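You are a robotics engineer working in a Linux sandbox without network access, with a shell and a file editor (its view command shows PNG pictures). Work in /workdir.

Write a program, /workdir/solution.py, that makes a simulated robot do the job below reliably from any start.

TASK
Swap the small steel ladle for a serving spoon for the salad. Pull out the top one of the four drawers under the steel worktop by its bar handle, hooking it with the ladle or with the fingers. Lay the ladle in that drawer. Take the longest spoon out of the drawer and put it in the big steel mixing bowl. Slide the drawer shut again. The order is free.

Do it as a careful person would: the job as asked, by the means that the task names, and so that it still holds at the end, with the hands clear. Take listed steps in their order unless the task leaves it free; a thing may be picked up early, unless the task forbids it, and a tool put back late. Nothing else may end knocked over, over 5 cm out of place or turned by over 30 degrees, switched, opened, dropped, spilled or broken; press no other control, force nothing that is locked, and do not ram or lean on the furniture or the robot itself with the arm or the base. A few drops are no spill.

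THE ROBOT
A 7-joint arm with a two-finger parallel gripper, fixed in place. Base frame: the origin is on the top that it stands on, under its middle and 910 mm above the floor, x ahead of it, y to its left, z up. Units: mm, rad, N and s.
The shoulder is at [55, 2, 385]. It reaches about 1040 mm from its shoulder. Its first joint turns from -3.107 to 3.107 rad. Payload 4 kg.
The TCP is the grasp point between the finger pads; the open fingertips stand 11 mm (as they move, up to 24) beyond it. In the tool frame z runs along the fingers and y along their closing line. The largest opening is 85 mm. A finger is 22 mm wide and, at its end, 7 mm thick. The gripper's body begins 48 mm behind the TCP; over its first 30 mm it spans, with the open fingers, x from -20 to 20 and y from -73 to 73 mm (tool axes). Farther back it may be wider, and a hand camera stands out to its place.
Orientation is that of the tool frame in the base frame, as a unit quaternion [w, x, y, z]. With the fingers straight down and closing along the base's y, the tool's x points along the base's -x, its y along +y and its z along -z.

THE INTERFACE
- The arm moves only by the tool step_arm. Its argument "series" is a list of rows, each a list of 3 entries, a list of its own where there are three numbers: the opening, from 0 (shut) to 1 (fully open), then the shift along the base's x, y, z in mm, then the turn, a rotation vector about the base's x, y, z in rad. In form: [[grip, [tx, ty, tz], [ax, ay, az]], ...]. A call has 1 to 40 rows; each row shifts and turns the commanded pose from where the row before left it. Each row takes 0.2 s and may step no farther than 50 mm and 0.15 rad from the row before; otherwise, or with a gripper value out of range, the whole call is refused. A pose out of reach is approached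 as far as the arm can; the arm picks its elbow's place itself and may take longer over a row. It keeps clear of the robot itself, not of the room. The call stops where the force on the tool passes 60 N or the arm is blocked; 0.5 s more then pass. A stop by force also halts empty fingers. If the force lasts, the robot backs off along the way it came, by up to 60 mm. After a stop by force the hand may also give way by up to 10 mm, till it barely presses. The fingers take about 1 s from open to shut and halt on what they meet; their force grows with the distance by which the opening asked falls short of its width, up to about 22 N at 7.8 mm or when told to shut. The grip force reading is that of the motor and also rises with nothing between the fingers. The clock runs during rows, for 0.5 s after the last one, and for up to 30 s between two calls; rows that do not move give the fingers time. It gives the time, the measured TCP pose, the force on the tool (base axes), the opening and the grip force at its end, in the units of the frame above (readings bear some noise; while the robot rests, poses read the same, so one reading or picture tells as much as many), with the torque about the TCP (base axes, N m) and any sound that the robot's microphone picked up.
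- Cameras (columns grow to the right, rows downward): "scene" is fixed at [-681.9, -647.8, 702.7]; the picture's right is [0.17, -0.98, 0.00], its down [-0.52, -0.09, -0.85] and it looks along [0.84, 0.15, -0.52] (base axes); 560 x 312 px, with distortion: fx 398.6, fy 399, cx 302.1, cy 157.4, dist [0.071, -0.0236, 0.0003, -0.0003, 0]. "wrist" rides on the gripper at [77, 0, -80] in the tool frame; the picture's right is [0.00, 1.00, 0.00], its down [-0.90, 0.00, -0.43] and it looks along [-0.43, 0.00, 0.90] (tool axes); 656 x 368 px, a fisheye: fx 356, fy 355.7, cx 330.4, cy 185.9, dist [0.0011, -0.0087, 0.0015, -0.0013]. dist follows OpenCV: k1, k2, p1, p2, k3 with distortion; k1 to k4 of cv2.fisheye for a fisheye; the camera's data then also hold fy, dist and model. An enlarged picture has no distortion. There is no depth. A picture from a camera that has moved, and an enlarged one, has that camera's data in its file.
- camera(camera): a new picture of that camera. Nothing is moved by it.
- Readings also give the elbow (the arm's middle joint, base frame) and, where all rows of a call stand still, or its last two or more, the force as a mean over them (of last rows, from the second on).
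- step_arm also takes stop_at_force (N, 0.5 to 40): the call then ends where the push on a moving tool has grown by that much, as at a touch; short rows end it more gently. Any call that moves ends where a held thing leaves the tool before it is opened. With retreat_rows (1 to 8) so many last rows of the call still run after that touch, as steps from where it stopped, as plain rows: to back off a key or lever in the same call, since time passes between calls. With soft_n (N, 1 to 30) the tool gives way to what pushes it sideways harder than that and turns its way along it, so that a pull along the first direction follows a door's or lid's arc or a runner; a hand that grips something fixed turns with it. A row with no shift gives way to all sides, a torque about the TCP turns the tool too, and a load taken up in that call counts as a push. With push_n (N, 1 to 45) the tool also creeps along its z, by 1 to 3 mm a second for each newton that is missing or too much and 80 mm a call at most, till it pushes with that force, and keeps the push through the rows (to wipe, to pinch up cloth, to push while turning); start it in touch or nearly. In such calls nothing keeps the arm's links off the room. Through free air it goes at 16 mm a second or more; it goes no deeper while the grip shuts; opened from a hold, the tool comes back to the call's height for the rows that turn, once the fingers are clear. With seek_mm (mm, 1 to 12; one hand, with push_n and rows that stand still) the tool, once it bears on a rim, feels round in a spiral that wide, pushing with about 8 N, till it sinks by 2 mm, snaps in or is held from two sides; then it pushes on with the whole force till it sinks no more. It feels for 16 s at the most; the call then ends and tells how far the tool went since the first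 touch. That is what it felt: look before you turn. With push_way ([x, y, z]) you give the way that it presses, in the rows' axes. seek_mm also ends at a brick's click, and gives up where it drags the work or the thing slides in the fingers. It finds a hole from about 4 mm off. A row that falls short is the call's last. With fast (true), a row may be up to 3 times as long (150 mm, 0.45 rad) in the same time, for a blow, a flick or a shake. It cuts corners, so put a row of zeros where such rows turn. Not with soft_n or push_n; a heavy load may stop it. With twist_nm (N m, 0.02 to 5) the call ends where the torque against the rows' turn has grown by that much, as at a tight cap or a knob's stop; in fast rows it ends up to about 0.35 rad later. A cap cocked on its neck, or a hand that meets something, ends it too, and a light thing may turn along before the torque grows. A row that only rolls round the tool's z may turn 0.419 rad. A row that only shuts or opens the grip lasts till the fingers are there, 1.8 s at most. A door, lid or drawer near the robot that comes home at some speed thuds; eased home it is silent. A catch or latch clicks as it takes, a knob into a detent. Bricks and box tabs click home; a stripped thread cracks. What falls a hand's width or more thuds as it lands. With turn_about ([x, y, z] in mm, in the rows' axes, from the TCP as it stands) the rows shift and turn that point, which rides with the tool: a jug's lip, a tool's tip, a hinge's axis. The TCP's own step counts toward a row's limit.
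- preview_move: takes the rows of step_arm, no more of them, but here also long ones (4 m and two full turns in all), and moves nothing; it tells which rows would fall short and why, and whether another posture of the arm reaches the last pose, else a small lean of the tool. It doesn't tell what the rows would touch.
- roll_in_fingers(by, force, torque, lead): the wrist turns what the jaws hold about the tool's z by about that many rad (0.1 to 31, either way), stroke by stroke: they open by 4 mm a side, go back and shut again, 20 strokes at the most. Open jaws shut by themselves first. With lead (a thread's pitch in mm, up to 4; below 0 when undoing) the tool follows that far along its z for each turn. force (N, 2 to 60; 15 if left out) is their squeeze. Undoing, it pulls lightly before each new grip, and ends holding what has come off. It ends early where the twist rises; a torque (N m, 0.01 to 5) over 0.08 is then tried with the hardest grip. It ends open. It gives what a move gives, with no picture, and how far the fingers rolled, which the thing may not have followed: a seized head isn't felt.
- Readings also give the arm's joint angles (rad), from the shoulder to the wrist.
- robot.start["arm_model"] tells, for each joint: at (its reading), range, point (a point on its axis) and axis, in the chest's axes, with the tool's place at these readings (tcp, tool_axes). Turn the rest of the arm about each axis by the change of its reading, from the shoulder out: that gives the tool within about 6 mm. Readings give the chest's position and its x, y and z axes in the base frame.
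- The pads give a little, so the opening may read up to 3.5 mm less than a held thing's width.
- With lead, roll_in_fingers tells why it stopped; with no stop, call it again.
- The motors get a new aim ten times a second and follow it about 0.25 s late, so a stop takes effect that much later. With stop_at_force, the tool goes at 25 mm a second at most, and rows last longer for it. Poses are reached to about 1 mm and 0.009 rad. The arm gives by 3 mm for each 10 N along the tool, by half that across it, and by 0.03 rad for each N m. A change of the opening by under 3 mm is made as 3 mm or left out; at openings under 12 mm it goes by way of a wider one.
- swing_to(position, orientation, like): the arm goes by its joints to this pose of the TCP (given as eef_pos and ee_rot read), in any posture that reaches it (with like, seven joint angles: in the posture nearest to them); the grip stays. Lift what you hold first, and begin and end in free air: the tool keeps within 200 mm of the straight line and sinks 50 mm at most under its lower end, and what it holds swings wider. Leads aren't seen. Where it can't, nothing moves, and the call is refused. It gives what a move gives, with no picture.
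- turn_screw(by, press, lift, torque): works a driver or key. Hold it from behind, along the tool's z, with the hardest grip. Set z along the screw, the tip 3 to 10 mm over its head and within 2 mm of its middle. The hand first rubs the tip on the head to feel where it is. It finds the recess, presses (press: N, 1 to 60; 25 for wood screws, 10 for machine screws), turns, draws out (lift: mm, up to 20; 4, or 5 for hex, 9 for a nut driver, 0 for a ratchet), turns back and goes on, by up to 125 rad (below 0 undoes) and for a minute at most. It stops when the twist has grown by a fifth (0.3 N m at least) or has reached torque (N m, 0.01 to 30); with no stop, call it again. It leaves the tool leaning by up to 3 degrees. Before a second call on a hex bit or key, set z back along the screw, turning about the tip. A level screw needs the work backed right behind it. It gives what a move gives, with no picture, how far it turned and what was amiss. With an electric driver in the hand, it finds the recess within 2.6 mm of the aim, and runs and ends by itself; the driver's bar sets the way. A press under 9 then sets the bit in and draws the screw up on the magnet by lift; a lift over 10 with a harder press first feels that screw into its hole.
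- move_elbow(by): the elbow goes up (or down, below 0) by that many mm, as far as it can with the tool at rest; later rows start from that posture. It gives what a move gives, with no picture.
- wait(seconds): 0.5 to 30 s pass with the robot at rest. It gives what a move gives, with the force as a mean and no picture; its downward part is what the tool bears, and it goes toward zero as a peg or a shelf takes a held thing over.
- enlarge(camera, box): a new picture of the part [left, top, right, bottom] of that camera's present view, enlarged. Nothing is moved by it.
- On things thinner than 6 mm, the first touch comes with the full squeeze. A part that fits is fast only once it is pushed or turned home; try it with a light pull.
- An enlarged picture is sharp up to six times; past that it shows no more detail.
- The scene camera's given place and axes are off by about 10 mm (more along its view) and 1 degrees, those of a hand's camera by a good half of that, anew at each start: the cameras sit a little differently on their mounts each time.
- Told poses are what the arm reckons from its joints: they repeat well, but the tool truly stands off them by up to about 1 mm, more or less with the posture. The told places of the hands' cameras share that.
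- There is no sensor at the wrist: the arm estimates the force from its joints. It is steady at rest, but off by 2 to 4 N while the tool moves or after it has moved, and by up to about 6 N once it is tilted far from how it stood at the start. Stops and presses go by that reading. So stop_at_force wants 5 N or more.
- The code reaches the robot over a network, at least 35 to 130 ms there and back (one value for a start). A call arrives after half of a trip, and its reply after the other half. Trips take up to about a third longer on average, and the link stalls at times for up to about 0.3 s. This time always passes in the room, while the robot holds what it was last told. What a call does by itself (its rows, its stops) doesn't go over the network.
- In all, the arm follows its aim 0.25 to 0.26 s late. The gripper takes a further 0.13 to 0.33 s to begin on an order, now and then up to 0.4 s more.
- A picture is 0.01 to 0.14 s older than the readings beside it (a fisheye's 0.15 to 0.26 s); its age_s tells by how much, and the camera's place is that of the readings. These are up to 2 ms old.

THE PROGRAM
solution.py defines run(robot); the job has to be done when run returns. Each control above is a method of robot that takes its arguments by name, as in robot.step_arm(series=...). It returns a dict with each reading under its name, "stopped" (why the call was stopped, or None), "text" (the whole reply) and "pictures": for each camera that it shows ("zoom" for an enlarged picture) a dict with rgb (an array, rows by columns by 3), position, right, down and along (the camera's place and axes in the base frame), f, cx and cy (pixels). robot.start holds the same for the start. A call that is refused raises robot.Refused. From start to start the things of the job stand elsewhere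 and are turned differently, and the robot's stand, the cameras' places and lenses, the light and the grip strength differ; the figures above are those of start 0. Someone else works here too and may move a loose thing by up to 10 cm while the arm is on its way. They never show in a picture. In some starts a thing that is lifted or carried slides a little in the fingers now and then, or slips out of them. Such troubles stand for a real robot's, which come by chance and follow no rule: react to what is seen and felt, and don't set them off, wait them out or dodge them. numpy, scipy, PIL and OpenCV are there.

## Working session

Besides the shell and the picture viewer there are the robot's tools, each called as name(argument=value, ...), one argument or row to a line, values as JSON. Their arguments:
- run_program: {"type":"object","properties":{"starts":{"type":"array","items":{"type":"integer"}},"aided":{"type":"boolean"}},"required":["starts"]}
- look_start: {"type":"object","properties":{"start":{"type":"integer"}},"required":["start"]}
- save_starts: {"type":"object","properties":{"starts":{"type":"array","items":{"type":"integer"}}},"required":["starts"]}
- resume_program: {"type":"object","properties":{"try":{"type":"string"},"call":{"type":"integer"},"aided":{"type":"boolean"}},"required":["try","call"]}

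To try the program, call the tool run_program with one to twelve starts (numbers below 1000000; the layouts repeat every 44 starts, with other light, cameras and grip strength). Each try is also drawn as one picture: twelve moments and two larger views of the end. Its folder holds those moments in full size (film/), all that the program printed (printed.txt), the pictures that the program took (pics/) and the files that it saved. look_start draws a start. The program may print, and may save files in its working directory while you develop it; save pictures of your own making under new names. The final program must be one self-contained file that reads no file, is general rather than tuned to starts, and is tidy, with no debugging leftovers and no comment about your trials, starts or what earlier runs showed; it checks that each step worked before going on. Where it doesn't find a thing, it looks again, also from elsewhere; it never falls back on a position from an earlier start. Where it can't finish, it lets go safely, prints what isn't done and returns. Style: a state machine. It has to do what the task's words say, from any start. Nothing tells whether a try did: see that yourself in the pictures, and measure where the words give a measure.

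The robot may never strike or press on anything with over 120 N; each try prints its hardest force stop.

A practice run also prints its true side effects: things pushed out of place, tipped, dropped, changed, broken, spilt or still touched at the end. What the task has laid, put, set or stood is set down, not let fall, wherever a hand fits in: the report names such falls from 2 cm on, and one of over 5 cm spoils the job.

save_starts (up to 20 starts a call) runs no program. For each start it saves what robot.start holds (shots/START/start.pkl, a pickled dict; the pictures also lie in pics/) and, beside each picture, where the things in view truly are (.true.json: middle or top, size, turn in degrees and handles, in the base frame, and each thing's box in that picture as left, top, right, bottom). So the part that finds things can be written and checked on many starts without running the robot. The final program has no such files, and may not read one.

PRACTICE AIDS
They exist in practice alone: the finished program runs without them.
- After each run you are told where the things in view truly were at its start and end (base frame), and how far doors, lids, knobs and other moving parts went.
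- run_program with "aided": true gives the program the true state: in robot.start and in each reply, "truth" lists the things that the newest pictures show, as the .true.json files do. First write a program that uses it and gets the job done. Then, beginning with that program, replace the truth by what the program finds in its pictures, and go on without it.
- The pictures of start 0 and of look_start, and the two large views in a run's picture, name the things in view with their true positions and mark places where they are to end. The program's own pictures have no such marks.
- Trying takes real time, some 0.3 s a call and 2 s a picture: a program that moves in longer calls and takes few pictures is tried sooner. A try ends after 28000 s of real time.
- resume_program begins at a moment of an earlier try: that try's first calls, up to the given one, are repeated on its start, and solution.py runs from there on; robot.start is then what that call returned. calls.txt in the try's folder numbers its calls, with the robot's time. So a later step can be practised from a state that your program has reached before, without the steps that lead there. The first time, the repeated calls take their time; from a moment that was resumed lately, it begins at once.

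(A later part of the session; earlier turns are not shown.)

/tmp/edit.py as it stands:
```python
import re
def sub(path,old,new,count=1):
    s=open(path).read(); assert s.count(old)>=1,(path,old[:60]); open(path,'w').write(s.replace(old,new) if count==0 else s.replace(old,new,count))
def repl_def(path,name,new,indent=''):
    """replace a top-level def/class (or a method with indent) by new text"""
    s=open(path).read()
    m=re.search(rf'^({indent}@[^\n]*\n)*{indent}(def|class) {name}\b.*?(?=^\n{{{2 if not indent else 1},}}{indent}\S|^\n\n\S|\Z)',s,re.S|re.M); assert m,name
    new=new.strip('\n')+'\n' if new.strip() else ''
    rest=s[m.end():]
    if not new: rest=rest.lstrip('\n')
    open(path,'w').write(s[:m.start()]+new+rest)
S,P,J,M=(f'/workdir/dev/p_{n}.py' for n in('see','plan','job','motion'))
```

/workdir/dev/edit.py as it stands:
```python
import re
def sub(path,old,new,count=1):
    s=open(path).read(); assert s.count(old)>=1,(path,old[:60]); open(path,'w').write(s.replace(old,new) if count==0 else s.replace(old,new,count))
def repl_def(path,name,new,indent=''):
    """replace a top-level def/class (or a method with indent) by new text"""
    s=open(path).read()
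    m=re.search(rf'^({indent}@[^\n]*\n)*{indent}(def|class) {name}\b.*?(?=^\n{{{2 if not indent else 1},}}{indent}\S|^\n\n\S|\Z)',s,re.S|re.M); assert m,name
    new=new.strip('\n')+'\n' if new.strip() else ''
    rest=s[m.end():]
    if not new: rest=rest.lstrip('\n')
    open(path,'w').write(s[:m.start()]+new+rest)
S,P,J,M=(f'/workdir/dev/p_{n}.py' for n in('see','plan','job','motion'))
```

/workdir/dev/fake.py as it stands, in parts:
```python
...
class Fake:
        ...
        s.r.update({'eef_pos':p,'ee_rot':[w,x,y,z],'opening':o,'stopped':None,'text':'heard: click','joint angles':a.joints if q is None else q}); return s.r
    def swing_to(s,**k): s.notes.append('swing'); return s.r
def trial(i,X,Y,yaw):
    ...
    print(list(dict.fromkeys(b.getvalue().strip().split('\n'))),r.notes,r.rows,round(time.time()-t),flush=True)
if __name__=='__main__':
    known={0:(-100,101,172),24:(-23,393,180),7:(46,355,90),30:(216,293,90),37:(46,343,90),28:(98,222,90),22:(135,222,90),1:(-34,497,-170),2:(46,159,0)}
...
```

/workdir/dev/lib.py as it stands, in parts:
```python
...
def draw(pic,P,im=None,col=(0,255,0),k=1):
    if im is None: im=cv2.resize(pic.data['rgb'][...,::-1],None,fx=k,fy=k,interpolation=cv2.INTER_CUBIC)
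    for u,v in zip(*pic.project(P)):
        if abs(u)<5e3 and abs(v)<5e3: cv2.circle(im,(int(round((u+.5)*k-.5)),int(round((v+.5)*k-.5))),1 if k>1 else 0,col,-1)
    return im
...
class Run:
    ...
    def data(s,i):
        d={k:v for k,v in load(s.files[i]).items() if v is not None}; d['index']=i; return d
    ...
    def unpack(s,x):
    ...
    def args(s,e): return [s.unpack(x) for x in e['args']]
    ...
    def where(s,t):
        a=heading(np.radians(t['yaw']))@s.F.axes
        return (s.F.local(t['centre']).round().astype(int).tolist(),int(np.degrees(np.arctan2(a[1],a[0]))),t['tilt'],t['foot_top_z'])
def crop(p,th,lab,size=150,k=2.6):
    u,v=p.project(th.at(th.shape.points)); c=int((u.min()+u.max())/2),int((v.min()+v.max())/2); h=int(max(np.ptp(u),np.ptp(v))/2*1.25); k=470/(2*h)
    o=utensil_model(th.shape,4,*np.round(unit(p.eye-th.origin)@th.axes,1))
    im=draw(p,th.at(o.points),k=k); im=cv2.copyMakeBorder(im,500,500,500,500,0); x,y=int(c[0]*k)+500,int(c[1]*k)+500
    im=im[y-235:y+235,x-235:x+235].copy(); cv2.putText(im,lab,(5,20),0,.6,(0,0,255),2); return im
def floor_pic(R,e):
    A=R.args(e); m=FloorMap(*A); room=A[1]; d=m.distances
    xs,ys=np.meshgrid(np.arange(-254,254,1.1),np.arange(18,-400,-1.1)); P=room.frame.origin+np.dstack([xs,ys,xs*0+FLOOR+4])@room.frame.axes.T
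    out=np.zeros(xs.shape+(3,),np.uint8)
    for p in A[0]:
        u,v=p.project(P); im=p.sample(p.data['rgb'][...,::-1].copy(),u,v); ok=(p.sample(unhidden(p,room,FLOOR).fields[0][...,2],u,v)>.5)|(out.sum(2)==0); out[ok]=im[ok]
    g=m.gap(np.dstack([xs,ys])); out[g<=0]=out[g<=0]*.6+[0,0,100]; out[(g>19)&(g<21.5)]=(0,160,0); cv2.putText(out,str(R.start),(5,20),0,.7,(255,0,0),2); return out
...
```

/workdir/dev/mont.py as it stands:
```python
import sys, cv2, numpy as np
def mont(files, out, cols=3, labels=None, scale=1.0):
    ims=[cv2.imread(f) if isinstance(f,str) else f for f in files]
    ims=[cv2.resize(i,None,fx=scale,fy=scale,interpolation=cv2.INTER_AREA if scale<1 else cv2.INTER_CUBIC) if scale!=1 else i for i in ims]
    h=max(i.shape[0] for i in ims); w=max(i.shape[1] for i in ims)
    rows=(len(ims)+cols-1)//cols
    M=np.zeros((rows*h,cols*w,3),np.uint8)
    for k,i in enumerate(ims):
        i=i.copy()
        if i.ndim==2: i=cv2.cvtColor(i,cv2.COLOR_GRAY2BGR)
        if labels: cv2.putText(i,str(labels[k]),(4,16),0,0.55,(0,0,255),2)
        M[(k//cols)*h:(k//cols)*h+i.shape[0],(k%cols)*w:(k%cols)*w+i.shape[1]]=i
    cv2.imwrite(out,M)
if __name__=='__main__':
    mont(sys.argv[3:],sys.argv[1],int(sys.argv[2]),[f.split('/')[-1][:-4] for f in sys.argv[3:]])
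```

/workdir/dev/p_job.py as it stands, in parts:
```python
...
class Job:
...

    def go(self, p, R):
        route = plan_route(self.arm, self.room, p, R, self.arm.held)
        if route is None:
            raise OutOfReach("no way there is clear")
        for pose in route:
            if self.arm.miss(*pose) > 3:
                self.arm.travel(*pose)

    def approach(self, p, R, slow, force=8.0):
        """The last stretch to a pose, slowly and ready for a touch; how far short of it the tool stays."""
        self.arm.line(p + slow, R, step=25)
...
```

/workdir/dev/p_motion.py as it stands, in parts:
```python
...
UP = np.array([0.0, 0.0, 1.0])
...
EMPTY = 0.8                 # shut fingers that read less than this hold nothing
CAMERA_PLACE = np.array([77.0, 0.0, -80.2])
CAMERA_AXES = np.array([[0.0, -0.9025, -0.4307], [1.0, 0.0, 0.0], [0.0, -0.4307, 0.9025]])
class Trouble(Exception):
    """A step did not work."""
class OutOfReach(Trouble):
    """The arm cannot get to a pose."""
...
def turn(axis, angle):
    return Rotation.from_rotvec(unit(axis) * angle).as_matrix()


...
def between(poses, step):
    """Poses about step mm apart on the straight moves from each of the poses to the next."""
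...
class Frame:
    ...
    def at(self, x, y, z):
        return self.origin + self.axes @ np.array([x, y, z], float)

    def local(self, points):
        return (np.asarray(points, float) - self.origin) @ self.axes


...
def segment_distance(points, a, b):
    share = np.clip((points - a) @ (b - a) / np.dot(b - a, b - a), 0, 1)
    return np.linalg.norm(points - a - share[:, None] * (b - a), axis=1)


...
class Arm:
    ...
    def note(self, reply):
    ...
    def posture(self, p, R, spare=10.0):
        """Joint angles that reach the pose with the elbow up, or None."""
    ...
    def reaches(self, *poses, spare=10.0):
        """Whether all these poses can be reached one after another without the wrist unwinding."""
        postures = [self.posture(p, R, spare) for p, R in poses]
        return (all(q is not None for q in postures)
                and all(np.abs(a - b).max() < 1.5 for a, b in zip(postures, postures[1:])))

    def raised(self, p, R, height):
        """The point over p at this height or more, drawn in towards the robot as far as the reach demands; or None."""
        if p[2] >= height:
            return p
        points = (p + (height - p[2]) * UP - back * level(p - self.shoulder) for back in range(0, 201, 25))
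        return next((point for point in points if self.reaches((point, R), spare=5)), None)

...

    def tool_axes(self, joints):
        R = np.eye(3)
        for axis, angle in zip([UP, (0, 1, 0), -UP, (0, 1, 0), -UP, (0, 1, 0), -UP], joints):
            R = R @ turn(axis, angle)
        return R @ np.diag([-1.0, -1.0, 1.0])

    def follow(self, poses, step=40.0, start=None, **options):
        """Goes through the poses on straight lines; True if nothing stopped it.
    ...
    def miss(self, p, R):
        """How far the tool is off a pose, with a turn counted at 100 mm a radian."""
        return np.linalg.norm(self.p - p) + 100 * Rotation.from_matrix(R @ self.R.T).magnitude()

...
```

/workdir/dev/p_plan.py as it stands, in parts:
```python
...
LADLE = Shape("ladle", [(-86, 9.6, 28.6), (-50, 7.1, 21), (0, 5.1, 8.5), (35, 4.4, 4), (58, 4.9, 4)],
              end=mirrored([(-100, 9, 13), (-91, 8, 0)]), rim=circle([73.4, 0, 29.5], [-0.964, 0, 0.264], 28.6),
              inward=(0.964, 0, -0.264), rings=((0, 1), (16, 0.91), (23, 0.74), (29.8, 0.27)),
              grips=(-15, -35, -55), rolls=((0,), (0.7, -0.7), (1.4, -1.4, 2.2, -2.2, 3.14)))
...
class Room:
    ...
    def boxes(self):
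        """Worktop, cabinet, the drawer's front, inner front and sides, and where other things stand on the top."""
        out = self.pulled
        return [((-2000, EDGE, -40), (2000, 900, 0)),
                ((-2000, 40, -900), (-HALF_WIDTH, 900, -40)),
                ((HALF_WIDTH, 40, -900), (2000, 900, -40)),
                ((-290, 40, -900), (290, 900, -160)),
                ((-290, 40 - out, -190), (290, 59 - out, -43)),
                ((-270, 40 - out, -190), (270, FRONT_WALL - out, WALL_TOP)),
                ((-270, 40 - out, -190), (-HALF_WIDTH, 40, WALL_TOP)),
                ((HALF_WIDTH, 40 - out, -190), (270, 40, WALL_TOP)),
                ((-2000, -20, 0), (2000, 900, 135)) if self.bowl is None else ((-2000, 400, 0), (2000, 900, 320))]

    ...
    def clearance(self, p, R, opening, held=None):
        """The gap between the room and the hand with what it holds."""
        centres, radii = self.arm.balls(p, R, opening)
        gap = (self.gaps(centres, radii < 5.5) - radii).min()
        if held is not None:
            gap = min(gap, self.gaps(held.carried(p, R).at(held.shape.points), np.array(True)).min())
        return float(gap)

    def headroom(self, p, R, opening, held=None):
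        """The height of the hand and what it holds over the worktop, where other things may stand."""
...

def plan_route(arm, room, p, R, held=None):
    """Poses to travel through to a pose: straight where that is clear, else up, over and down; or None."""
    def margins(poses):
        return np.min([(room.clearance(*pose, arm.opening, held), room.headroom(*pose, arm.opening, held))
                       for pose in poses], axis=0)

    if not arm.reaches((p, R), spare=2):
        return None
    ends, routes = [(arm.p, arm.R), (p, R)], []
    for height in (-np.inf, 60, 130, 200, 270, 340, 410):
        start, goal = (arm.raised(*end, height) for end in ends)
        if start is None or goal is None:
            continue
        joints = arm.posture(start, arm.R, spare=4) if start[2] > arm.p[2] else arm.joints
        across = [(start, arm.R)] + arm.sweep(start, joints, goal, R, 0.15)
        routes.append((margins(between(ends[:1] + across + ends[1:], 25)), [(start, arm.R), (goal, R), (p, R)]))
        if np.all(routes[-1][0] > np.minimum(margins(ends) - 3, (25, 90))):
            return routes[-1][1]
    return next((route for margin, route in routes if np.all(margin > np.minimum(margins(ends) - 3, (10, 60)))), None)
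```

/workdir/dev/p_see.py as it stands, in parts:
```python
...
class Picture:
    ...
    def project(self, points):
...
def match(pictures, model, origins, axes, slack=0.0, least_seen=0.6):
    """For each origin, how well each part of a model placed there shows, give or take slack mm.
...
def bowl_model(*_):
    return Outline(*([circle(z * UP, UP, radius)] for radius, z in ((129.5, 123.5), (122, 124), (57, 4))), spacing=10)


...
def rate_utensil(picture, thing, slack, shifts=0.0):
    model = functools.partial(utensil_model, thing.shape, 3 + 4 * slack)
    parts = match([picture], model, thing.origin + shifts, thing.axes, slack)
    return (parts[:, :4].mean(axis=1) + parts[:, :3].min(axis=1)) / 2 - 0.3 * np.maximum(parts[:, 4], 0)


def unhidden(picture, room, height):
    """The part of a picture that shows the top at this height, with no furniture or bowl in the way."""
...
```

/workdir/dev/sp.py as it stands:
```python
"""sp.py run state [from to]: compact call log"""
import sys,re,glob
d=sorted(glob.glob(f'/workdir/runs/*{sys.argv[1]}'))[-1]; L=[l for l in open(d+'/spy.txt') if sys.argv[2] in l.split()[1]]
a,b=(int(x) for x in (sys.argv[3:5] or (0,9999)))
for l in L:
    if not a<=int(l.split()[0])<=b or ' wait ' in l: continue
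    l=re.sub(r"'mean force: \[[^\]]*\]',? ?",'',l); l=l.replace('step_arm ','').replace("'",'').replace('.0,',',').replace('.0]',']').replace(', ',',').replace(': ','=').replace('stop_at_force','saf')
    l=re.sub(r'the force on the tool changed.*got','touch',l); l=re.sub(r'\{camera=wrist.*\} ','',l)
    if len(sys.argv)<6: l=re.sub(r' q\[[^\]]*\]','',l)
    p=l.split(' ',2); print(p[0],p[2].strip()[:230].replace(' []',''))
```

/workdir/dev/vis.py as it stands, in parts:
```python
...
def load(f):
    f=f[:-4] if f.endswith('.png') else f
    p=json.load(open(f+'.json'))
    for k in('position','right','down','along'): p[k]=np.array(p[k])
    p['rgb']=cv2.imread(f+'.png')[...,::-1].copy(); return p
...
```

```bash
cd /workdir; cp dev/p_motion.py dev/p_motion_v3.py; cp dev/p_plan.py dev/p_plan_v3.py; cp dev/p_job.py dev/p_job_v3.py; cp dev/p_see.py dev/p_see_v3.py; grep -h "changed" runs/022_start117/spy.txt | head -2 | cut -c1-500; python - <<'E'
exec(open('/workdir/dev/edit.py').read())
repl_def(M,'tool_axes','''
    def tool_pose(self, joints):
        p, R = self.shoulder, np.eye(3)
        for axis, angle, length in zip(JOINT_AXES, joints, (0, self.upper, 0, self.fore, 0, self.hand, 0)):
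            R = R @ turn(axis, angle)
            p = p + length * R[:, 2]
        return p, R @ np.diag([-1.0, -1.0, 1.0])
''','    ')
sub(M,"CAMERA_PLACE =","JOINT_AXES = (UP, (0, 1, 0), -UP, (0, 1, 0), -UP, (0, 1, 0), -UP)\nCAMERA_PLACE =")
repl_def(M,'line','''
    def check_free(self):
        if self.stopped:
            raise Trouble("the arm met something on its way")

    def line(self, p, R=None, step=40.0):
        """A straight move through free air."""
        R = self.R if R is None else R
        for _ in range(2):
            self.follow([(p, R)], step)
            self.check_free()
            if self.miss(p, R) < 6:
                return
        raise OutOfReach("the arm fell short of its aim")
''','    ')
repl_def(M,'sweep','','    ')
repl_def(M,'travel','''
    def travel(self, p, R):
        """A move through free air; a long one goes by the joints, since on a straight line the elbow may swing out."""
        goal = self.posture(p, R, spare=2.0)
        if goal is None:
            raise OutOfReach("a pose is out of reach")
        change = np.abs(goal - self.joints)
        if change.max() > 0.3:
            for joints in np.linspace(self.joints, goal, 2 + int(change[:6].max() / 0.9))[1:]:
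                self.swing(joints)
        if self.miss(p, R) > 3:
            self.line(p, R)

    def swing(self, joints):
        p, R = self.tool_pose(joints)
        x, y, z, w = Rotation.from_matrix(R).as_quat()
        try:
            self.note(self.robot.swing_to(position=p.tolist(), orientation=[w, x, y, z], like=joints.tolist()))
        except self.robot.Refused:
            self.follow([(p, R)])
        self.check_free()
''','    ')
sub(P,'''"""Worktop, cabinet, the drawer's front, inner front and sides, and where other things stand on the top."""''',
 '''"""Worktop, cabinets under and over it, the drawer's front, inner front and sides, and other things on the top."""''')
sub(P,"                ((-290, 40, -900), (290, 900, -160)),\n","                ((-290, 40, -900), (290, 900, -160)),\n                ((-2000, 430, 580), (2000, 900, 1300)),\n")
repl_def(P,'plan_route','''
def plan_route(arm, room, p, R, held=None):
    """Where to rise to, and where to come down from, on the lowest clear way to a pose; or None."""
    def margins(poses):
        return np.min([(room.clearance(*pose, arm.opening, held), room.headroom(*pose, arm.opening, held))
                       for pose in poses], axis=0)

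    if not arm.reaches((p, R), spare=2):
        return None
    ends, routes = [(arm.p, arm.R), (p, R)], []
    for height in (-np.inf, 60, 130, 200, 270, 340, 410):
        start, goal = (arm.raised(*end, height) for end in ends)
        if start is None or goal is None:
            continue
        first = arm.posture(start, arm.R, spare=4) if start[2] > arm.p[2] else arm.joints
        across = [arm.tool_pose(joints) for joints in np.linspace(first, arm.posture(goal, R, spare=2), 16)[1:]]
        routes.append((margins(between([ends[0], (start, arm.R), *across, ends[1]], 25)), (start, goal)))
        if np.all(routes[-1][0] > np.minimum(margins(ends) - 3, (25, 90))):
            return routes[-1][1]
    return next((route for margin, route in routes if np.all(margin > np.minimum(margins(ends) - 3, (10, 60)))), None)
''')
repl_def(J,'go','''
    def go(self, p, R):
        arm = self.arm
        route = plan_route(arm, self.room, p, R, arm.held)
        if route is None:
            raise OutOfReach("no way there is clear")
        for move, *pose in ((arm.line, route[0], arm.R), (arm.travel, route[1], R), (arm.line, p, R)):
            if arm.miss(*pose) > 3:
                move(*pose)
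''','    ')
sub('/workdir/dev/fake.py',"    def swing_to(s,**k): s.notes.append('swing'); return s.r","""    def swing_to(s,position,orientation,like):
        a=W.job.arm; P=np.array([a.tool_pose(q)[0] for q in np.linspace(a.joints,like,10)]); s.rows+=int(5+14*np.abs(a.joints-like).max())
        if P[:,2].min()<P[[0,-1],2].min()-45 or segment_distance(P,P[0],P[-1]+1e-3).max()>190: s.notes.append('refused '+W.state)
        s.r.update({'eef_pos':position,'ee_rot':orientation,'joint angles':np.array(like),'stopped':None}); return s.r""")
E
cat > /tmp/a.py <<'E'
exec(open('/workdir/dev/lib.py').read())
K={}
for d in sorted(glob.glob('/workdir/runs/02[012]_*')):
    R=Run(os.path.basename(d))
    for e in R.finds:
        if e['name']=='find_lying' and e['args'][0][1]=='spoon' and 'serving spoon' in e.get('T',{}):
            t=e['T']['serving spoon']; w=R.where(t); K.setdefault(R.start%44,(w[0][0],int(w[0][1]+e['T']['top drawer']['now']),w[1],w[2],round(e['T']['top drawer']['now']))); break
print(dict(sorted(K.items())))
E
timeout 500 python /tmp/a.py
```

```text
{0: (-100, 97, 172, 14, 403), 1: (-34, 497, -170, 0, 448), 2: (45, 162, -167, 0, 447), 3: (-63, 262, 172, 0, 403), 5: (-14, 463, 18, 3, 419), 6: (102, 221, 90, 0, 451), 8: (133, 220, 90, 0, 415), 10: (125, 129, -20, 0, 450), 11: (206, 218, -78, 0, 454), 12: (160, 220, 90, 0, 469), 13: (122, 220, 90, 0, 455), 14: (-17, 417, -162, 0, 468), 15: (128, 212, 90, 0, 465), 16: (46, 297, 89, 0, 432), 17: (47, 292, 89, 0, 468), 19: (11, 221, 90, 0, 453), 20: (179, 385, -92, 0, 405), 21: (84, 410, -21, 0, 467), 22: (135, 221, 89, 0, 394), 24: (-24, 394, 9, 3, 402), 26: (86, 220, 90, 0, 453), 27: (46, 279, 89, 0, 399), 28: (98, 221, 90, 0, 447), 29: (218, 378, -97, 0, 454), 30: (216, 292, 100, 0, 448), 31: (15, 220, 89, 0,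 468), 32: (85, 220, 89, 0, 356), 33: (94, 206, -165, 0, 467), 34: (91, 221, 89, 0, 401), 35: (207, 340, -107, 0, 462), 36: (89, 221, 90, 0, 452), 43: (46, 382, 89, 0, 450)}
```

```bash
cd /workdir; python - <<'E'
exec(open('/workdir/dev/edit.py').read())
s=open('dev/fake.py').read()
s=s[:s.index("if __name__")]+'''known={0:(-100,97,172),1:(-34,497,-170),2:(45,162,-167),3:(-63,262,172),5:(-14,463,18),6:(102,221,90),7:(46,355,90),8:(133,220,90),10:(125,129,-20),11:(206,218,-78),12:(160,220,90),13:(122,220,90),14:(-17,417,-162),15:(128,212,90),16:(46,297,89),17:(47,292,89),19:(11,221,90),20:(179,385,-92),21:(84,410,-21),22:(135,221,89),24:(-24,394,9),26:(86,220,90),27:(46,279,89),28:(98,221,90),29:(218,378,-97),30:(216,292,100),31:(15,220,89),32:(85,220,89),33:(94,206,-165),34:(91,221,89),35:(207,340,-107),36:(89,221,90),37:(46,343,90),43:(46,382,89)}
if __name__=='__main__':
    for i in eval(sys.argv[1]): trial(i,*known.get(i,(46,293,90)))
'''
open('dev/fake.py','w').write(s)
E
export OMP_NUM_THREADS=1; (timeout 550 python dev/fake.py "range(0,22)" > /tmp/f1 2>&1 & timeout 550 python dev/fake.py "range(22,44)" > /tmp/f2 2>&1; wait); cat /tmp/f1 /tmp/f2 | cut -c1-220
```

```text
0 ['Done.'] [] 964 8
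1 ['TAKE_SPOON: no grasp of the spoon is in reach', 'Not done: the longest spoon is not in the bowl.'] [] 1174 26
2 ['Done.'] [] 1003 4
3 ['Done.'] [] 911 3
4 ['Done.'] [] 906 3
5 ['TAKE_SPOON: no grasp of the spoon is in reach', 'Not done: the longest spoon is not in the bowl.'] [] 1106 14
6 ['Done.'] [] 1103 4
7 ['Done.'] [] 1013 4
8 ['Done.'] [] 962 4
9 ['Done.'] [] 984 3
10 ['Done.'] [] 993 4
11 ['Done.'] [] 960 5
12 ['Done.'] [] 1024 4
13 ['Done.'] [] 970 5
14 ['Done.'] [] 1037 5
15 ['Done.'] [] 987 3
16 ['Done.'] [] 1015 4
17 ['Done.'] [] 961 3
18 ['Done.'] [] 912 4
19 ['Done.'] [] 932 3
20 ['Done.'] ['refused put_spoon'] 903 5
21 ['Done.'] ['lay_ladle'] 932 3
22 ['Done.'] [] 937 4
23 ['Done.'] [] 957 4
24 ['Done.'] [] 893 7
25 ['Done.'] [] 1043 4
26 ['Done.'] [] 1036 3
27 ['Done.'] [] 963 3
28 ['Done.'] ['refused put_spoon'] 1016 5
29 ['LAY_LADLE: there is no free place in the drawer', 'Not done: the ladle is not in the drawer.'] [] 1778 20
30 ['Done.'] [] 984 4
31 ['Done.'] [] 898 3
32 ['Done.'] [] 944 3
33 ['Done.'] [] 914 3
34 ['Done.'] [] 952 4
35 ['Done.'] [] 1045 4
36 ['Done.'] [] 978 4
37 ['Done.'] [] 1003 5
38 ['Done.'] [] 975 3
39 ['Done.'] [] 1023 5
40 ['Done.'] [] 979 5
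41 ['Done.'] ['lay_ladle'] 960 3
42 ['Done.'] [] 989 3
43 ['Done.'] [] 955 4
```

```bash
cd /workdir; cat > /tmp/a.py <<'E'
exec(open('/workdir/dev/lib.py').read())
fs=[];ls=[]
for r in('020_start45','021_start93','022_start117'):
    R=Run(r); ids=[i for i,p in enumerate(R.pics) if p['state']=='take_spoon'][1:4]
    fs+=[R.files[i] for i in ids]; ls+=[f'{r} {i}' for i in ids]
    e=[e for e in R.finds if e['name']=='find_lying' and e['args'][0][1]=='spoon'][-1]
    print(r,R.F.local(R.arm.shoulder).round(),e['T']['top drawer']['now'],[(n,R.where(t)[:2],t['size']) for n,t in e['T'].items() if 'size' in t and t['centre'][2]<-100])
mont(fs,'/workdir/dev/m.png',3,labels=ls,scale=.65)
E
timeout 500 python /tmp/a.py
```

```text
Traceback (most recent call last):
  File "/tmp/a.py", line 7, in <module>
    print(r,R.F.local(R.arm.shoulder).round(),e['T']['top drawer']['now'],[(n,R.where(t)[:2],t['size']) for n,t in e['T'].items() if 'size' in t and t['centre'][2]<-100])
                                                                                                                                                     ~^^^^^^^^^^
KeyError: 'centre'
```

View /workdir/dev/m.png

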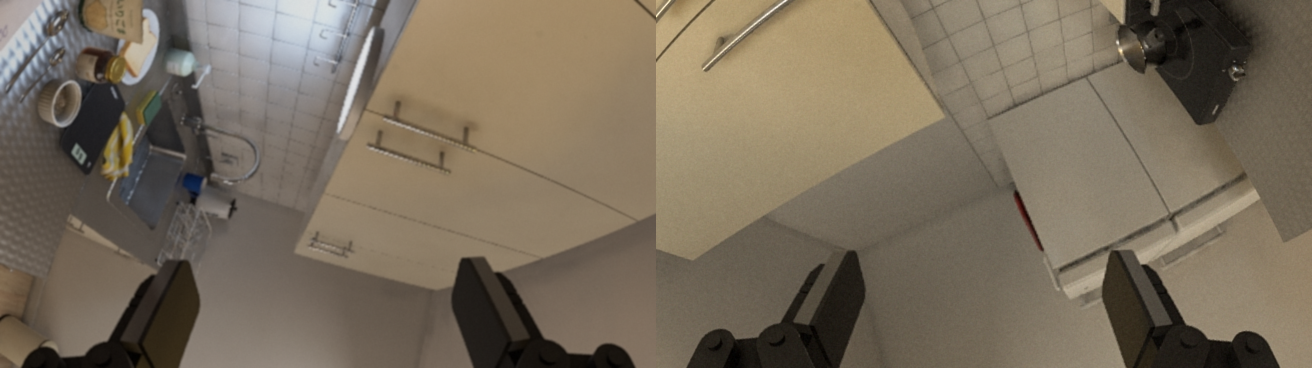

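```bash
cd /workdir; sed -i "s/if 'size' in t and t\['centre'\]/if 'size' in t and 'centre' in t and t['centre']/" /tmp/a.py; timeout 500 python /tmp/a.py
```

```text
020_start45 [-608.   76.  385.] 448.5 [('soup spoon', ([-82, -136, -140], 91), [177.0, 45.0, 18.0]), ('fork', ([-146, -127, -139], 89), [195.0, 25.0, 22.0]), ('serving spoon', ([-34, 49, -139], -170), [268.0, 57.0, 21.0]), ('honey dipper', ([110, -127, -138], 91), [140.0, 24.0, 24.0])]
021_start93 [-640.  118.  385.] 419.0 [('soup spoon', ([-82, -156, -140], 92), [177.0, 45.0, 18.0]), ('fork', ([-146, -148, -139], 90), [195.0, 25.0, 22.0]), ('honey dipper', ([110, -148, -138], 92), [140.0, 24.0, 24.0]), ('serving spoon', ([-14, 44, -139], 18), [268.0, 57.0, 21.0])]
022_start117 [-590.  118.  385.] 454.3 [('soup spoon', ([-82, -202, -140], 92), [177.0, 45.0, 18.0]), ('fork', ([-146, -194, -139], 90), [195.0, 25.0, 22.0]), ('honey dipper', ([110, -194, -138], 92), [140.0, 24.0, 24.0]), ('serving spoon', ([221, -77, -139], -102), [268.0, 57.0, 21.0])]
```

View /workdir/dev/m.png

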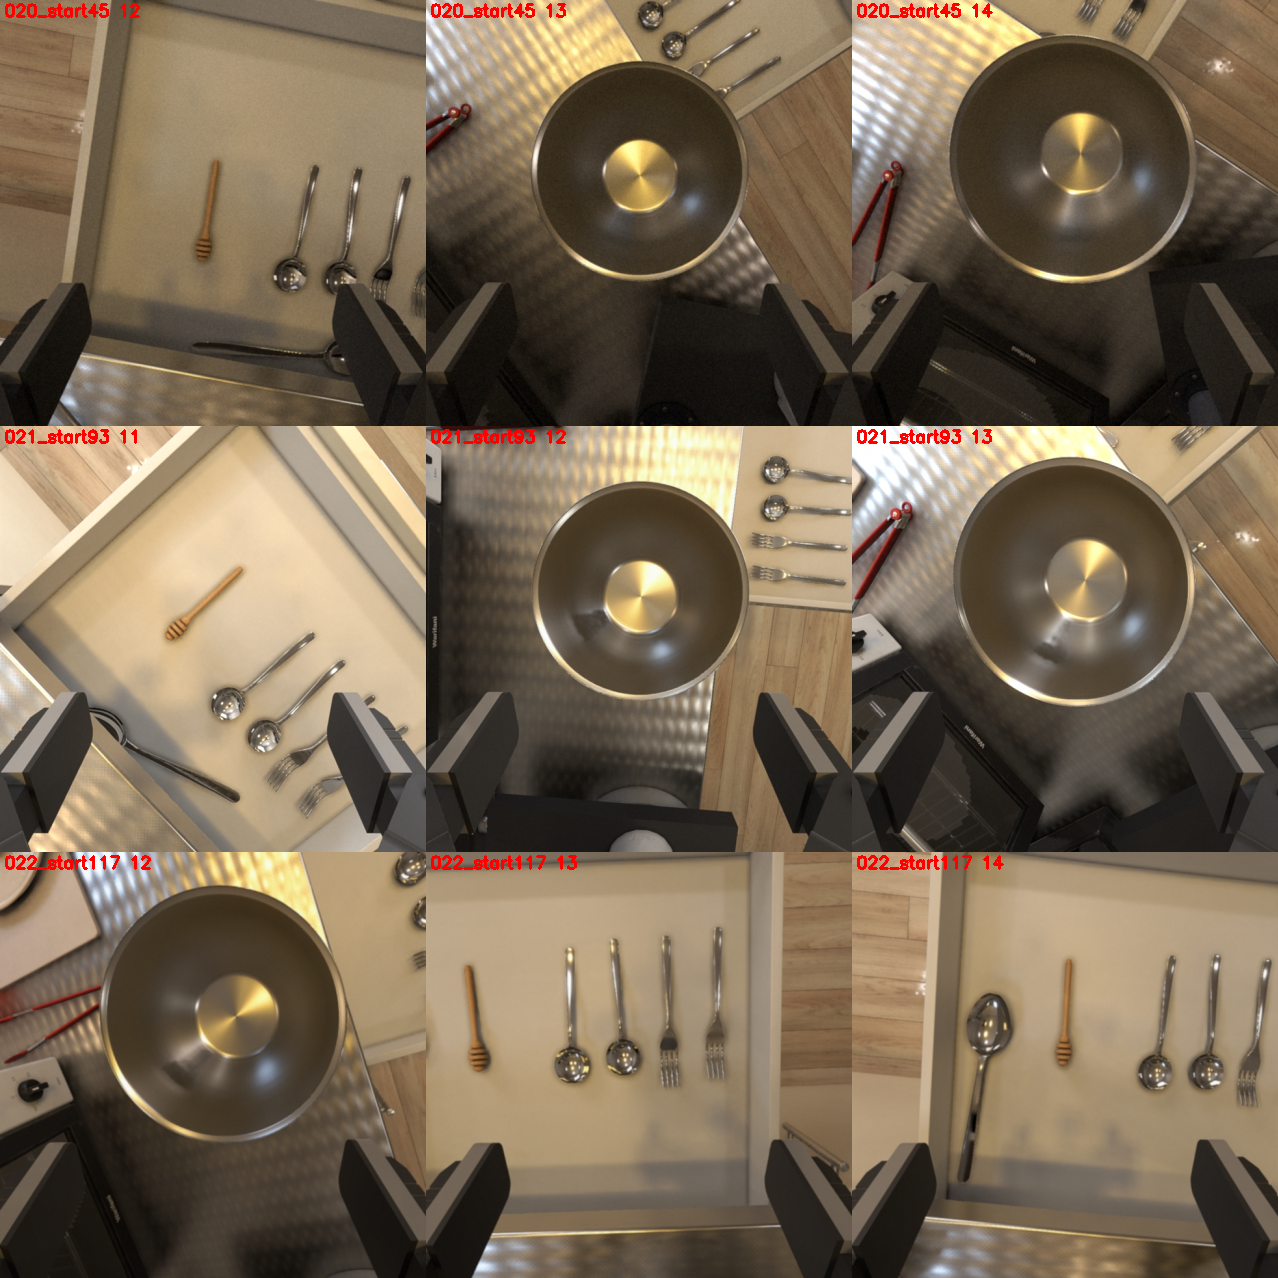

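```bash
cd /workdir; cat > /tmp/a.py <<'E'
exec(open('/workdir/dev/lib.py').read())
ims=[]
for r in('022_start109','022_start120','022_start107','022_start108'):
    R=Run(r); print(r,R.F.local(R.arm.shoulder).round())
    last=None
    for i,e in enumerate(R.finds):
        if e['name']=='find_lying' and e['args'][0][1]=='ladle':
            t=e['T']['sauce ladle']; R.mount=e['mount']; g=R.unpack(e['got']); tr=first(R.unpack(e['true']))
            if tr is None and (t['centre'][2]<-60)!=(e['args'][3][1]<0): continue
            err=None if tr is None or g[0] is None else np.abs(g[0].ends()-tr.ends()).max().round()
            w=R.where(t)
            if w!=last: print('   ',w)
            last=w
            print('  ',i,e['state'][:6],[x[1] for x in e['args'][1][1]],e['notes'][-1],err,end=';')
    print()
E
timeout 500 python /tmp/a.py
```

```text
022_start109 [-607.   76.  385.]
    ([224, 95, 30], 173, 0, [0.0, 59.0])
   4 find_t [6, 7] [37, 0.44, 0.38] 4.0;   5 find_t [8, 9] [37, 0.45, 0.38] 2.0;   6 find_t [10, 11] [37, 0.48, 0.42] 2.0;   7 find_t [12, 13] [13, 0.59, 0.28] 3.0;   28 take_l [35] [7, 0.56, 0.24] 2.0;   29 take_l [36] [4, 0.61, 0.0] 2.0;    ([142, 46, -120], 169, 4, [-152.0, -88.0])
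   32 take_l [40, 41] [37, 0.45, 0.4] 9.0;   36 take_l [47] [7, 0.56, 0.0] 9.0;   38 take_l [50] [19, 0.13, 0.08] 417.0;   39 take_l [51, 52] [37, 0.44, 0.42] 8.0;   43 take_l [58] [19, 0.54, 0.28] 9.0;   44 take_l [59, 60] [25, 0.55, 0.41] 9.0;   46 take_l [63] [19, 0.15, 0.14] 342.0;   47 take_l [64, 65] [37, 0.46, 0.42] 3.0;   51 take_l [71] [19, 0.53, 0.24] 8.0;   52 take_l [72, 73] [13, 0.62, 0.42] 9.0;   54 take_l [76] [19, 0.14, 0.12] 424.0;   55 take_l [77, 78] [37, 0.47, 0.41] 3.0;   59 take_l [84] [7, 0.55, 0.17] 9.0;   61 take_l [87] [19, 0.14, 0.08] 416.0;   62 take_l [88, 89] [37, 0.48, 0.41] 2.0;   66 take_l [95] [19, 0.54, 0.28] 8.0;   67 take_l [96, 97] [13, 0.57, 0.42] 10.0;
022_start120 [-658.  160.  385.]
    ([117, 93, 30], -64, 0, [0.0, 59.0])
   4 find_t [6, 7] [37, 0.38, 0.37] 2.0;   5 find_t [8, 9] [37, 0.36, 0.35] 367.0;   6 find_t [10, 11] [37, 0.52, 0.4] 1.0;   7 find_t [12, 13] [37, 0.44, 0.37] 535.0;   22 take_l [27] [19, 0.5, 0.35] 1.0;   24 take_l [30, 31] [37, 0.38, 0.35] 369.0;   25 take_l [32, 33] [37, 0.44, 0.42] 329.0;   26 take_l [34, 35] [37, 0.47, 0.33] 536.0;   29 take_l [39] [4, 0.61, 0.0] 2.0;    ([116, 93, 30], -64, 0, [0.0, 59.0])
   31 take_l [42] [19, 0.5, 0.28] 2.0;   33 take_l [45, 46] [37, 0.41, 0.4] 477.0;   34 take_l [47, 48] [37, 0.41, 0.4] 351.0;   35 take_l [49, 50] [37, 0.35, 0.35] 535.0;   38 take_l [54] [4, 0.62, 0.0] 2.0;    ([117, 95, 30], -63, 0, [0.0, 59.0])
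   40 take_l [57] [19, 0.54, 0.29] 2.0;   42 take_l [60, 61] [37, 0.43, 0.41] 2.0;   43 take_l [62, 63] [37, 0.42, 0.4] 354.0;   44 take_l [64, 65] [37, 0.37, 0.36] 535.0;   47 take_l [69] [4, 0.65, 0.0] 2.0;    ([184, 144, 15], -43, 163, [-37.0, 67.0])
   49 take_l [72] [19, 0.49, 0.26] 2.0;   51 take_l [75, 76] [37, 0.46, 0.35] 491.0;   52 take_l [77, 78] [37, 0.54, 0.38] 2.0;   53 take_l [79, 80] [37, 0.39, 0.35] 587.0;   56 take_l [84] [21, 0.46, 0.17] 1.0;    ([184, 144, 15], -40, 163, [-37.0, 67.0])
   58 take_l [87] [19, 0.35, 0.34] 26.0;   60 take_l [90, 91] [37, 0.44, 0.36] 491.0;   61 take_l [92, 93] [37, 0.49, 0.4] 2.0;   62 take_l [94, 95] [37, 0.35, 0.31] 277.0;   65 take_l [99] [21, 0.45, 0.17] 1.0;   67 take_l [102] [19, 0.35, 0.34] 26.0;   69 take_l [105, 106] [37, 0.39, 0.36] 492.0;   70 take_l [107, 108] [37, 0.51, 0.39] 2.0;   71 take_l [109, 110] [37, 0.37, 0.34] 590.0;   74 take_l [114] [21, 0.44, 0.17] 2.0;   76 take_l [117] [19, 0.49, 0.39] 3.0;   78 take_l [120, 121] [37, 0.4, 0.34] 491.0;   79 take_l [122, 123] [37, 0.5, 0.38] 3.0;   80 take_l [124, 125] [37, 0.36, 0.32] 585.0;   83 take_l [129] [21, 0.45, 0.17] 2.0;   85 take_l [132] [19, 0.33, 0.31] 255.0;   87 take_l [135, 136] [37, 0.37, 0.36] 492.0;   88 take_l [137, 138] [37, 0.51, 0.39] 2.0;   89 take_l [139, 140] [37, 0.44, 0.33] 584.0;   92 take_l [144] [21, 0.45, 0.16] 2.0;
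022_start107 [590. 118. 385.]
    ([122, 191, 30], 140, 0, [0.0, 59.0])
   4 find_t [6, 7] [37, 0.53, 0.4] 1.0;   5 find_t [8, 9] [37, 0.53, 0.38] 2.0;   6 find_t [10, 11] [37, 0.54, 0.37] 2.0;   7 find_t [12, 13] [37, 0.32, 0.31] 522.0;   22 take_l [27] [7, 0.62, 0.37] 2.0;   23 take_l [28] [4, 0.7, 0.0] 2.0;    ([126, -101, -120], 135, 0, [-150.0, -90.0])
   24 lay_la [29] [4, 0.74, 0.0] 2.0;
022_start108 [-590.  168.  385.]
    ([142, 190, 30], -41, 0, [0.0, 59.0])
   4 find_t [6, 7] [13, 0.7, 0.35] 3.0;   27 take_l [29] [7, 0.72, 0.34] 3.0;   28 take_l [30] [4, 0.7, 0.0] 3.0;    ([61, 196, 25], -59, 56, [-17.0, 67.0])
   30 take_l [33] [13, 0.64, 0.34] 3.0;   31 take_l [34] [4, 0.69, 0.0] 4.0;    ([52, -196, -125], 2, 56, [-167.0, -83.0])
   32 lay_la [35] [22, 0.3, 0.0] 170.0;   33 lay_la [36, 37] [25, 0.58, 0.49] 3.0;
```

```bash
cd /workdir; cat > /tmp/a.py <<'E'
exec(open('/workdir/dev/lib.py').read())
ims=[]
for r,ids in(('022_start120',(4,26,56,61)),('022_start109',(4,32))):
    R=Run(r)
    for i in ids:
        e=R.finds[i]; R.mount=e['mount']; A=R.args(e); g=R.unpack(e['got'])[0]
        p=max(A[1],key=lambda p:rate_utensil(unhidden(p,A[2],A[3]),g,1.)[0])
        parts=match([unhidden(p,A[2],A[3])],functools.partial(utensil_model,LADLE,7.),g.origin,g.axes,1.)[0]
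        u,v=p.project(g.at(g.shape.points)); c=int((u.min()+u.max())/2),int((v.min()+v.max())/2); h=int(max(np.ptp(u),np.ptp(v))/2*1.25)
        im=cv2.copyMakeBorder(p.data['rgb'][...,::-1],400,400,400,400,0)[400+c[1]-h:400+c[1]+h,400+c[0]-h:400+c[0]+h]
        im=cv2.resize(im,(330,330),interpolation=cv2.INTER_CUBIC); ims.append(np.vstack([im,cv2.resize(crop(p,g,f'{r[-3:]}:{i} {parts.round(2)}'.replace('0.','.')),(330,330),interpolation=cv2.INTER_AREA)]))
        print(r,i,parts.round(2),h,p.data['rgb'].shape)
cv2.imwrite('/workdir/dev/m.png',np.vstack([np.hstack(ims[:3]),np.hstack(ims[3:])]))
E
timeout 500 python /tmp/a.py
```

```text
022_start120 4 [ 0.61  0.8   0.27  0.33 -0.01] 138 (656, 656, 3)
022_start120 26 [ 0.65  0.37  0.38  0.91 -0.  ] 126 (656, 656, 3)
022_start120 56 [ 0.53  0.68  0.48  0.03 -0.03] 255 (656, 656, 3)
022_start120 61 [0.49 0.71 0.57 0.23 0.03] 166 (656, 656, 3)
022_start109 4 [0.52 0.82 0.38 0.24 0.  ] 124 (656, 656, 3)
022_start109 32 [ 0.54  0.67  0.42  0.24 -0.  ] 133 (656, 656, 3)
```

View /workdir/dev/m.png

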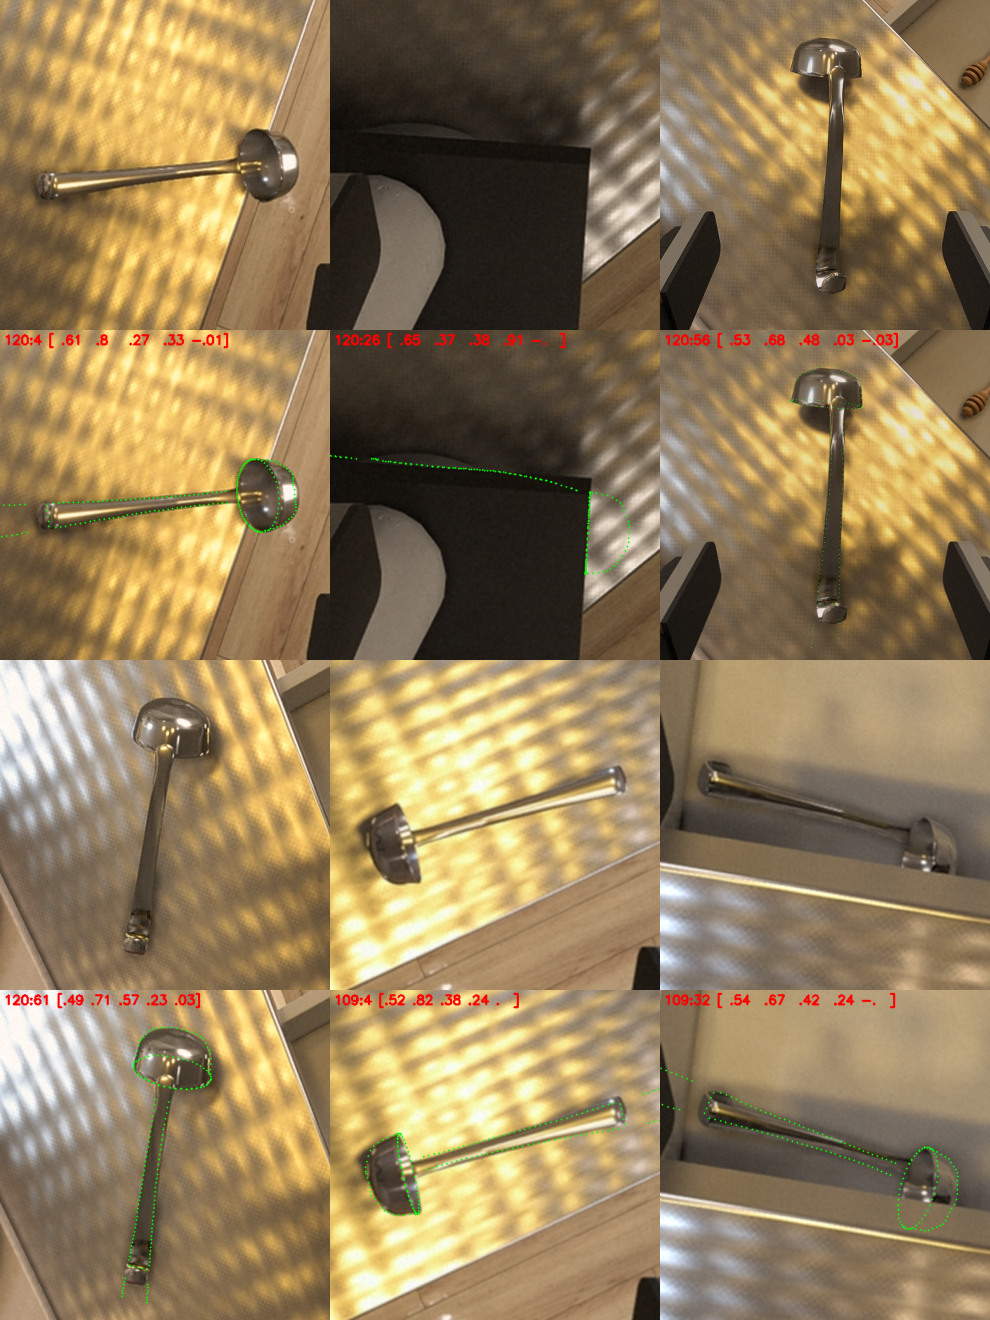

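```bash
cd /workdir; cat > /tmp/a.py <<'E'
exec(open('/workdir/dev/lib.py').read())
R=Run('022_start120'); e=[e for e in R.finds if e['name']=='FloorMap'][0]; R.mount=e['mount']; ims=[cv2.resize(floor_pic(R,e),(430,430))]
print(R.F.local(e['T']['steel mixing bowl']['centre']))
for r in('022_start109','022_start121'):
    R=Run(r); es=[e for e in R.finds if e['name']=='find_bowl']; print([(e['notes'][-1],np.round(R.F.local(e['T']['steel mixing bowl']['centre'])).tolist(),e['T']['steel mixing bowl']['tilt']) for e in es][:6])
    e=es[1]; R.mount=e['mount']; p=R.args(e)[0][0]; b=R.unpack(e['got']); 
    if b is None: b=R.unpack(e['true'])
    ims.append(cv2.resize(draw(p,bowl_model().points+b,k=1.0001),(430,430),interpolation=cv2.INTER_AREA))
cv2.imwrite('/workdir/dev/m.png',np.hstack(ims))
for i in range(44):
    for t in json.load(open(f'/workdir/shots/{i}/pics/000_scene.true.json'))['things']:
        if t['name']=='steel mixing bowl' and t['tilt']>0: print(i,t['centre'],t['tilt'],t['foot_top_z'])
E
timeout 500 python /tmp/a.py; python dev/sp.py 022_start120 _ladle | sed -n 22,42p | cut -c1-160
```

```text
[-255.26554801  153.44217152   63.        ]
[([0.52, 0.0], [-349.0, 211.0, 66.0], 5), ([0.56, 0.0], [-348.0, 212.0, 66.0], 5), ([0.43, 0.0], [-349.0, 213.0, 66.0], 5), ([0.33, 0.17], [-348.0, 214.0, 66.0], 5), ([0.36, 0.17], [-348.0, 214.0, 66.0], 5), ([0.34, 0.0], [-348.0, 214.0, 66.0], 5)]
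[([0.49, 0.0], [-266.0, 156.0, 66.0], 5), ([0.57, 0.0], [-263.0, 157.0, 66.0], 5), ([0.45, 0.0], [-262.0, 158.0, 66.0], 5), ([0.54, 0.0], [-261.0, 158.0, 66.0], 5), ([0.54, 0.0], [-257.0, 158.0, 66.0], 4)]
21 [147.0, 279.0, 67.0] 6 [-11.0, 144.0]
33 [173.0, 225.0, 65.0] 4 [-9.0, 140.0]
140 enlarge pic 35
141 {n=17,d=[-430,-82,-120],g=1.0} -> t384.2 [230.5,-696.2,185.9] F[-1.5,0.2,-1.6] o85.0
143 enlarge pic 36
144 {n=8,d=[-40,119,-87],g=1.0} -> t393.4 [190.6,-576.7,98.6] F[-1.9,-1.3,-1.9] o85.0
146 enlarge pic 37
147 {n=8,d=[141,-129,-12],g=1.0} -> t397.0 [331.7,-706,86] F[-0.6,-0.9,-1.8] o85.0
149 enlarge pic 38
150 {n=10,d=[227,133,73],g=1.0} -> t408.5 [559.1,-573.9,159.7] F[-0.2,-0.6,-0.6] o85.0
152 enlarge pic 39
153 {n=3,d=[9,25,-6],g=1.0} -> t411.7 [567.5,-549,153.5] F[-1,-0.3,-1.1] o85.0
154 {n=1,d=[0,0,0],g=0.42} -> t413.5 [567.5,-549,153.3] F[-0.9,-0.3,-1.1] o36.4
155 {n=5,d=[-0,-15,-68],g=0.42} -> t415.1 [567.6,-563.7,85.6] F[-1.8,-0.2,-0.9] o36.4
156 {saf=8,n=15,d=[-0,-14,-59],g=0.42} -> t418.7 [567.1,-578.4,27.5] F[-0.4,0.4,-1] o36.4
157 {n=1,d=[0,0,0],g=0.0} -> t420.1 [567.2,-578.5,27.7] F[-0.3,0.4,-0.9] o14.3
158 {n=7,d=[0,1,34],g=0.0} -> t422.1 [567.6,-577.2,61.9] F[-0.5,-0.1,-0.8] o14.3
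159 {n=5,d=[-0,-0,48],g=0.0} -> t423.7 [566.6,-577.7,110.2] F[-0.6,0.1,-2.2] o14.3
160 {n=6,d=[1,0,-48],g=0.0} -> t425.9 [567.5,-577.4,61] F[-1.4,-0.5,-3] o14.3
161 {n=3,d=[-0,-0,1],g=0.0} -> t427.1 [567.1,-578,62.5] F[0.5,-0.3,-0.6] o14.3
162 {saf=8,n=10,d=[0,0,-36],g=0.0} -> t429.7 [567.1,-577,27.4] F[-0.7,0,-1.3] o14.3
163 {n=1,d=[0,0,0],g=0.42} -> t431.1 [567,-577,27.4] F[-0.8,0.1,-0.9] o36.4
164 {n=7,d=[1,24,107],g=0.42} -> t433.1 [567.2,-552.6,134.7] F[-0.9,0.3,-0.2] o36.4
```

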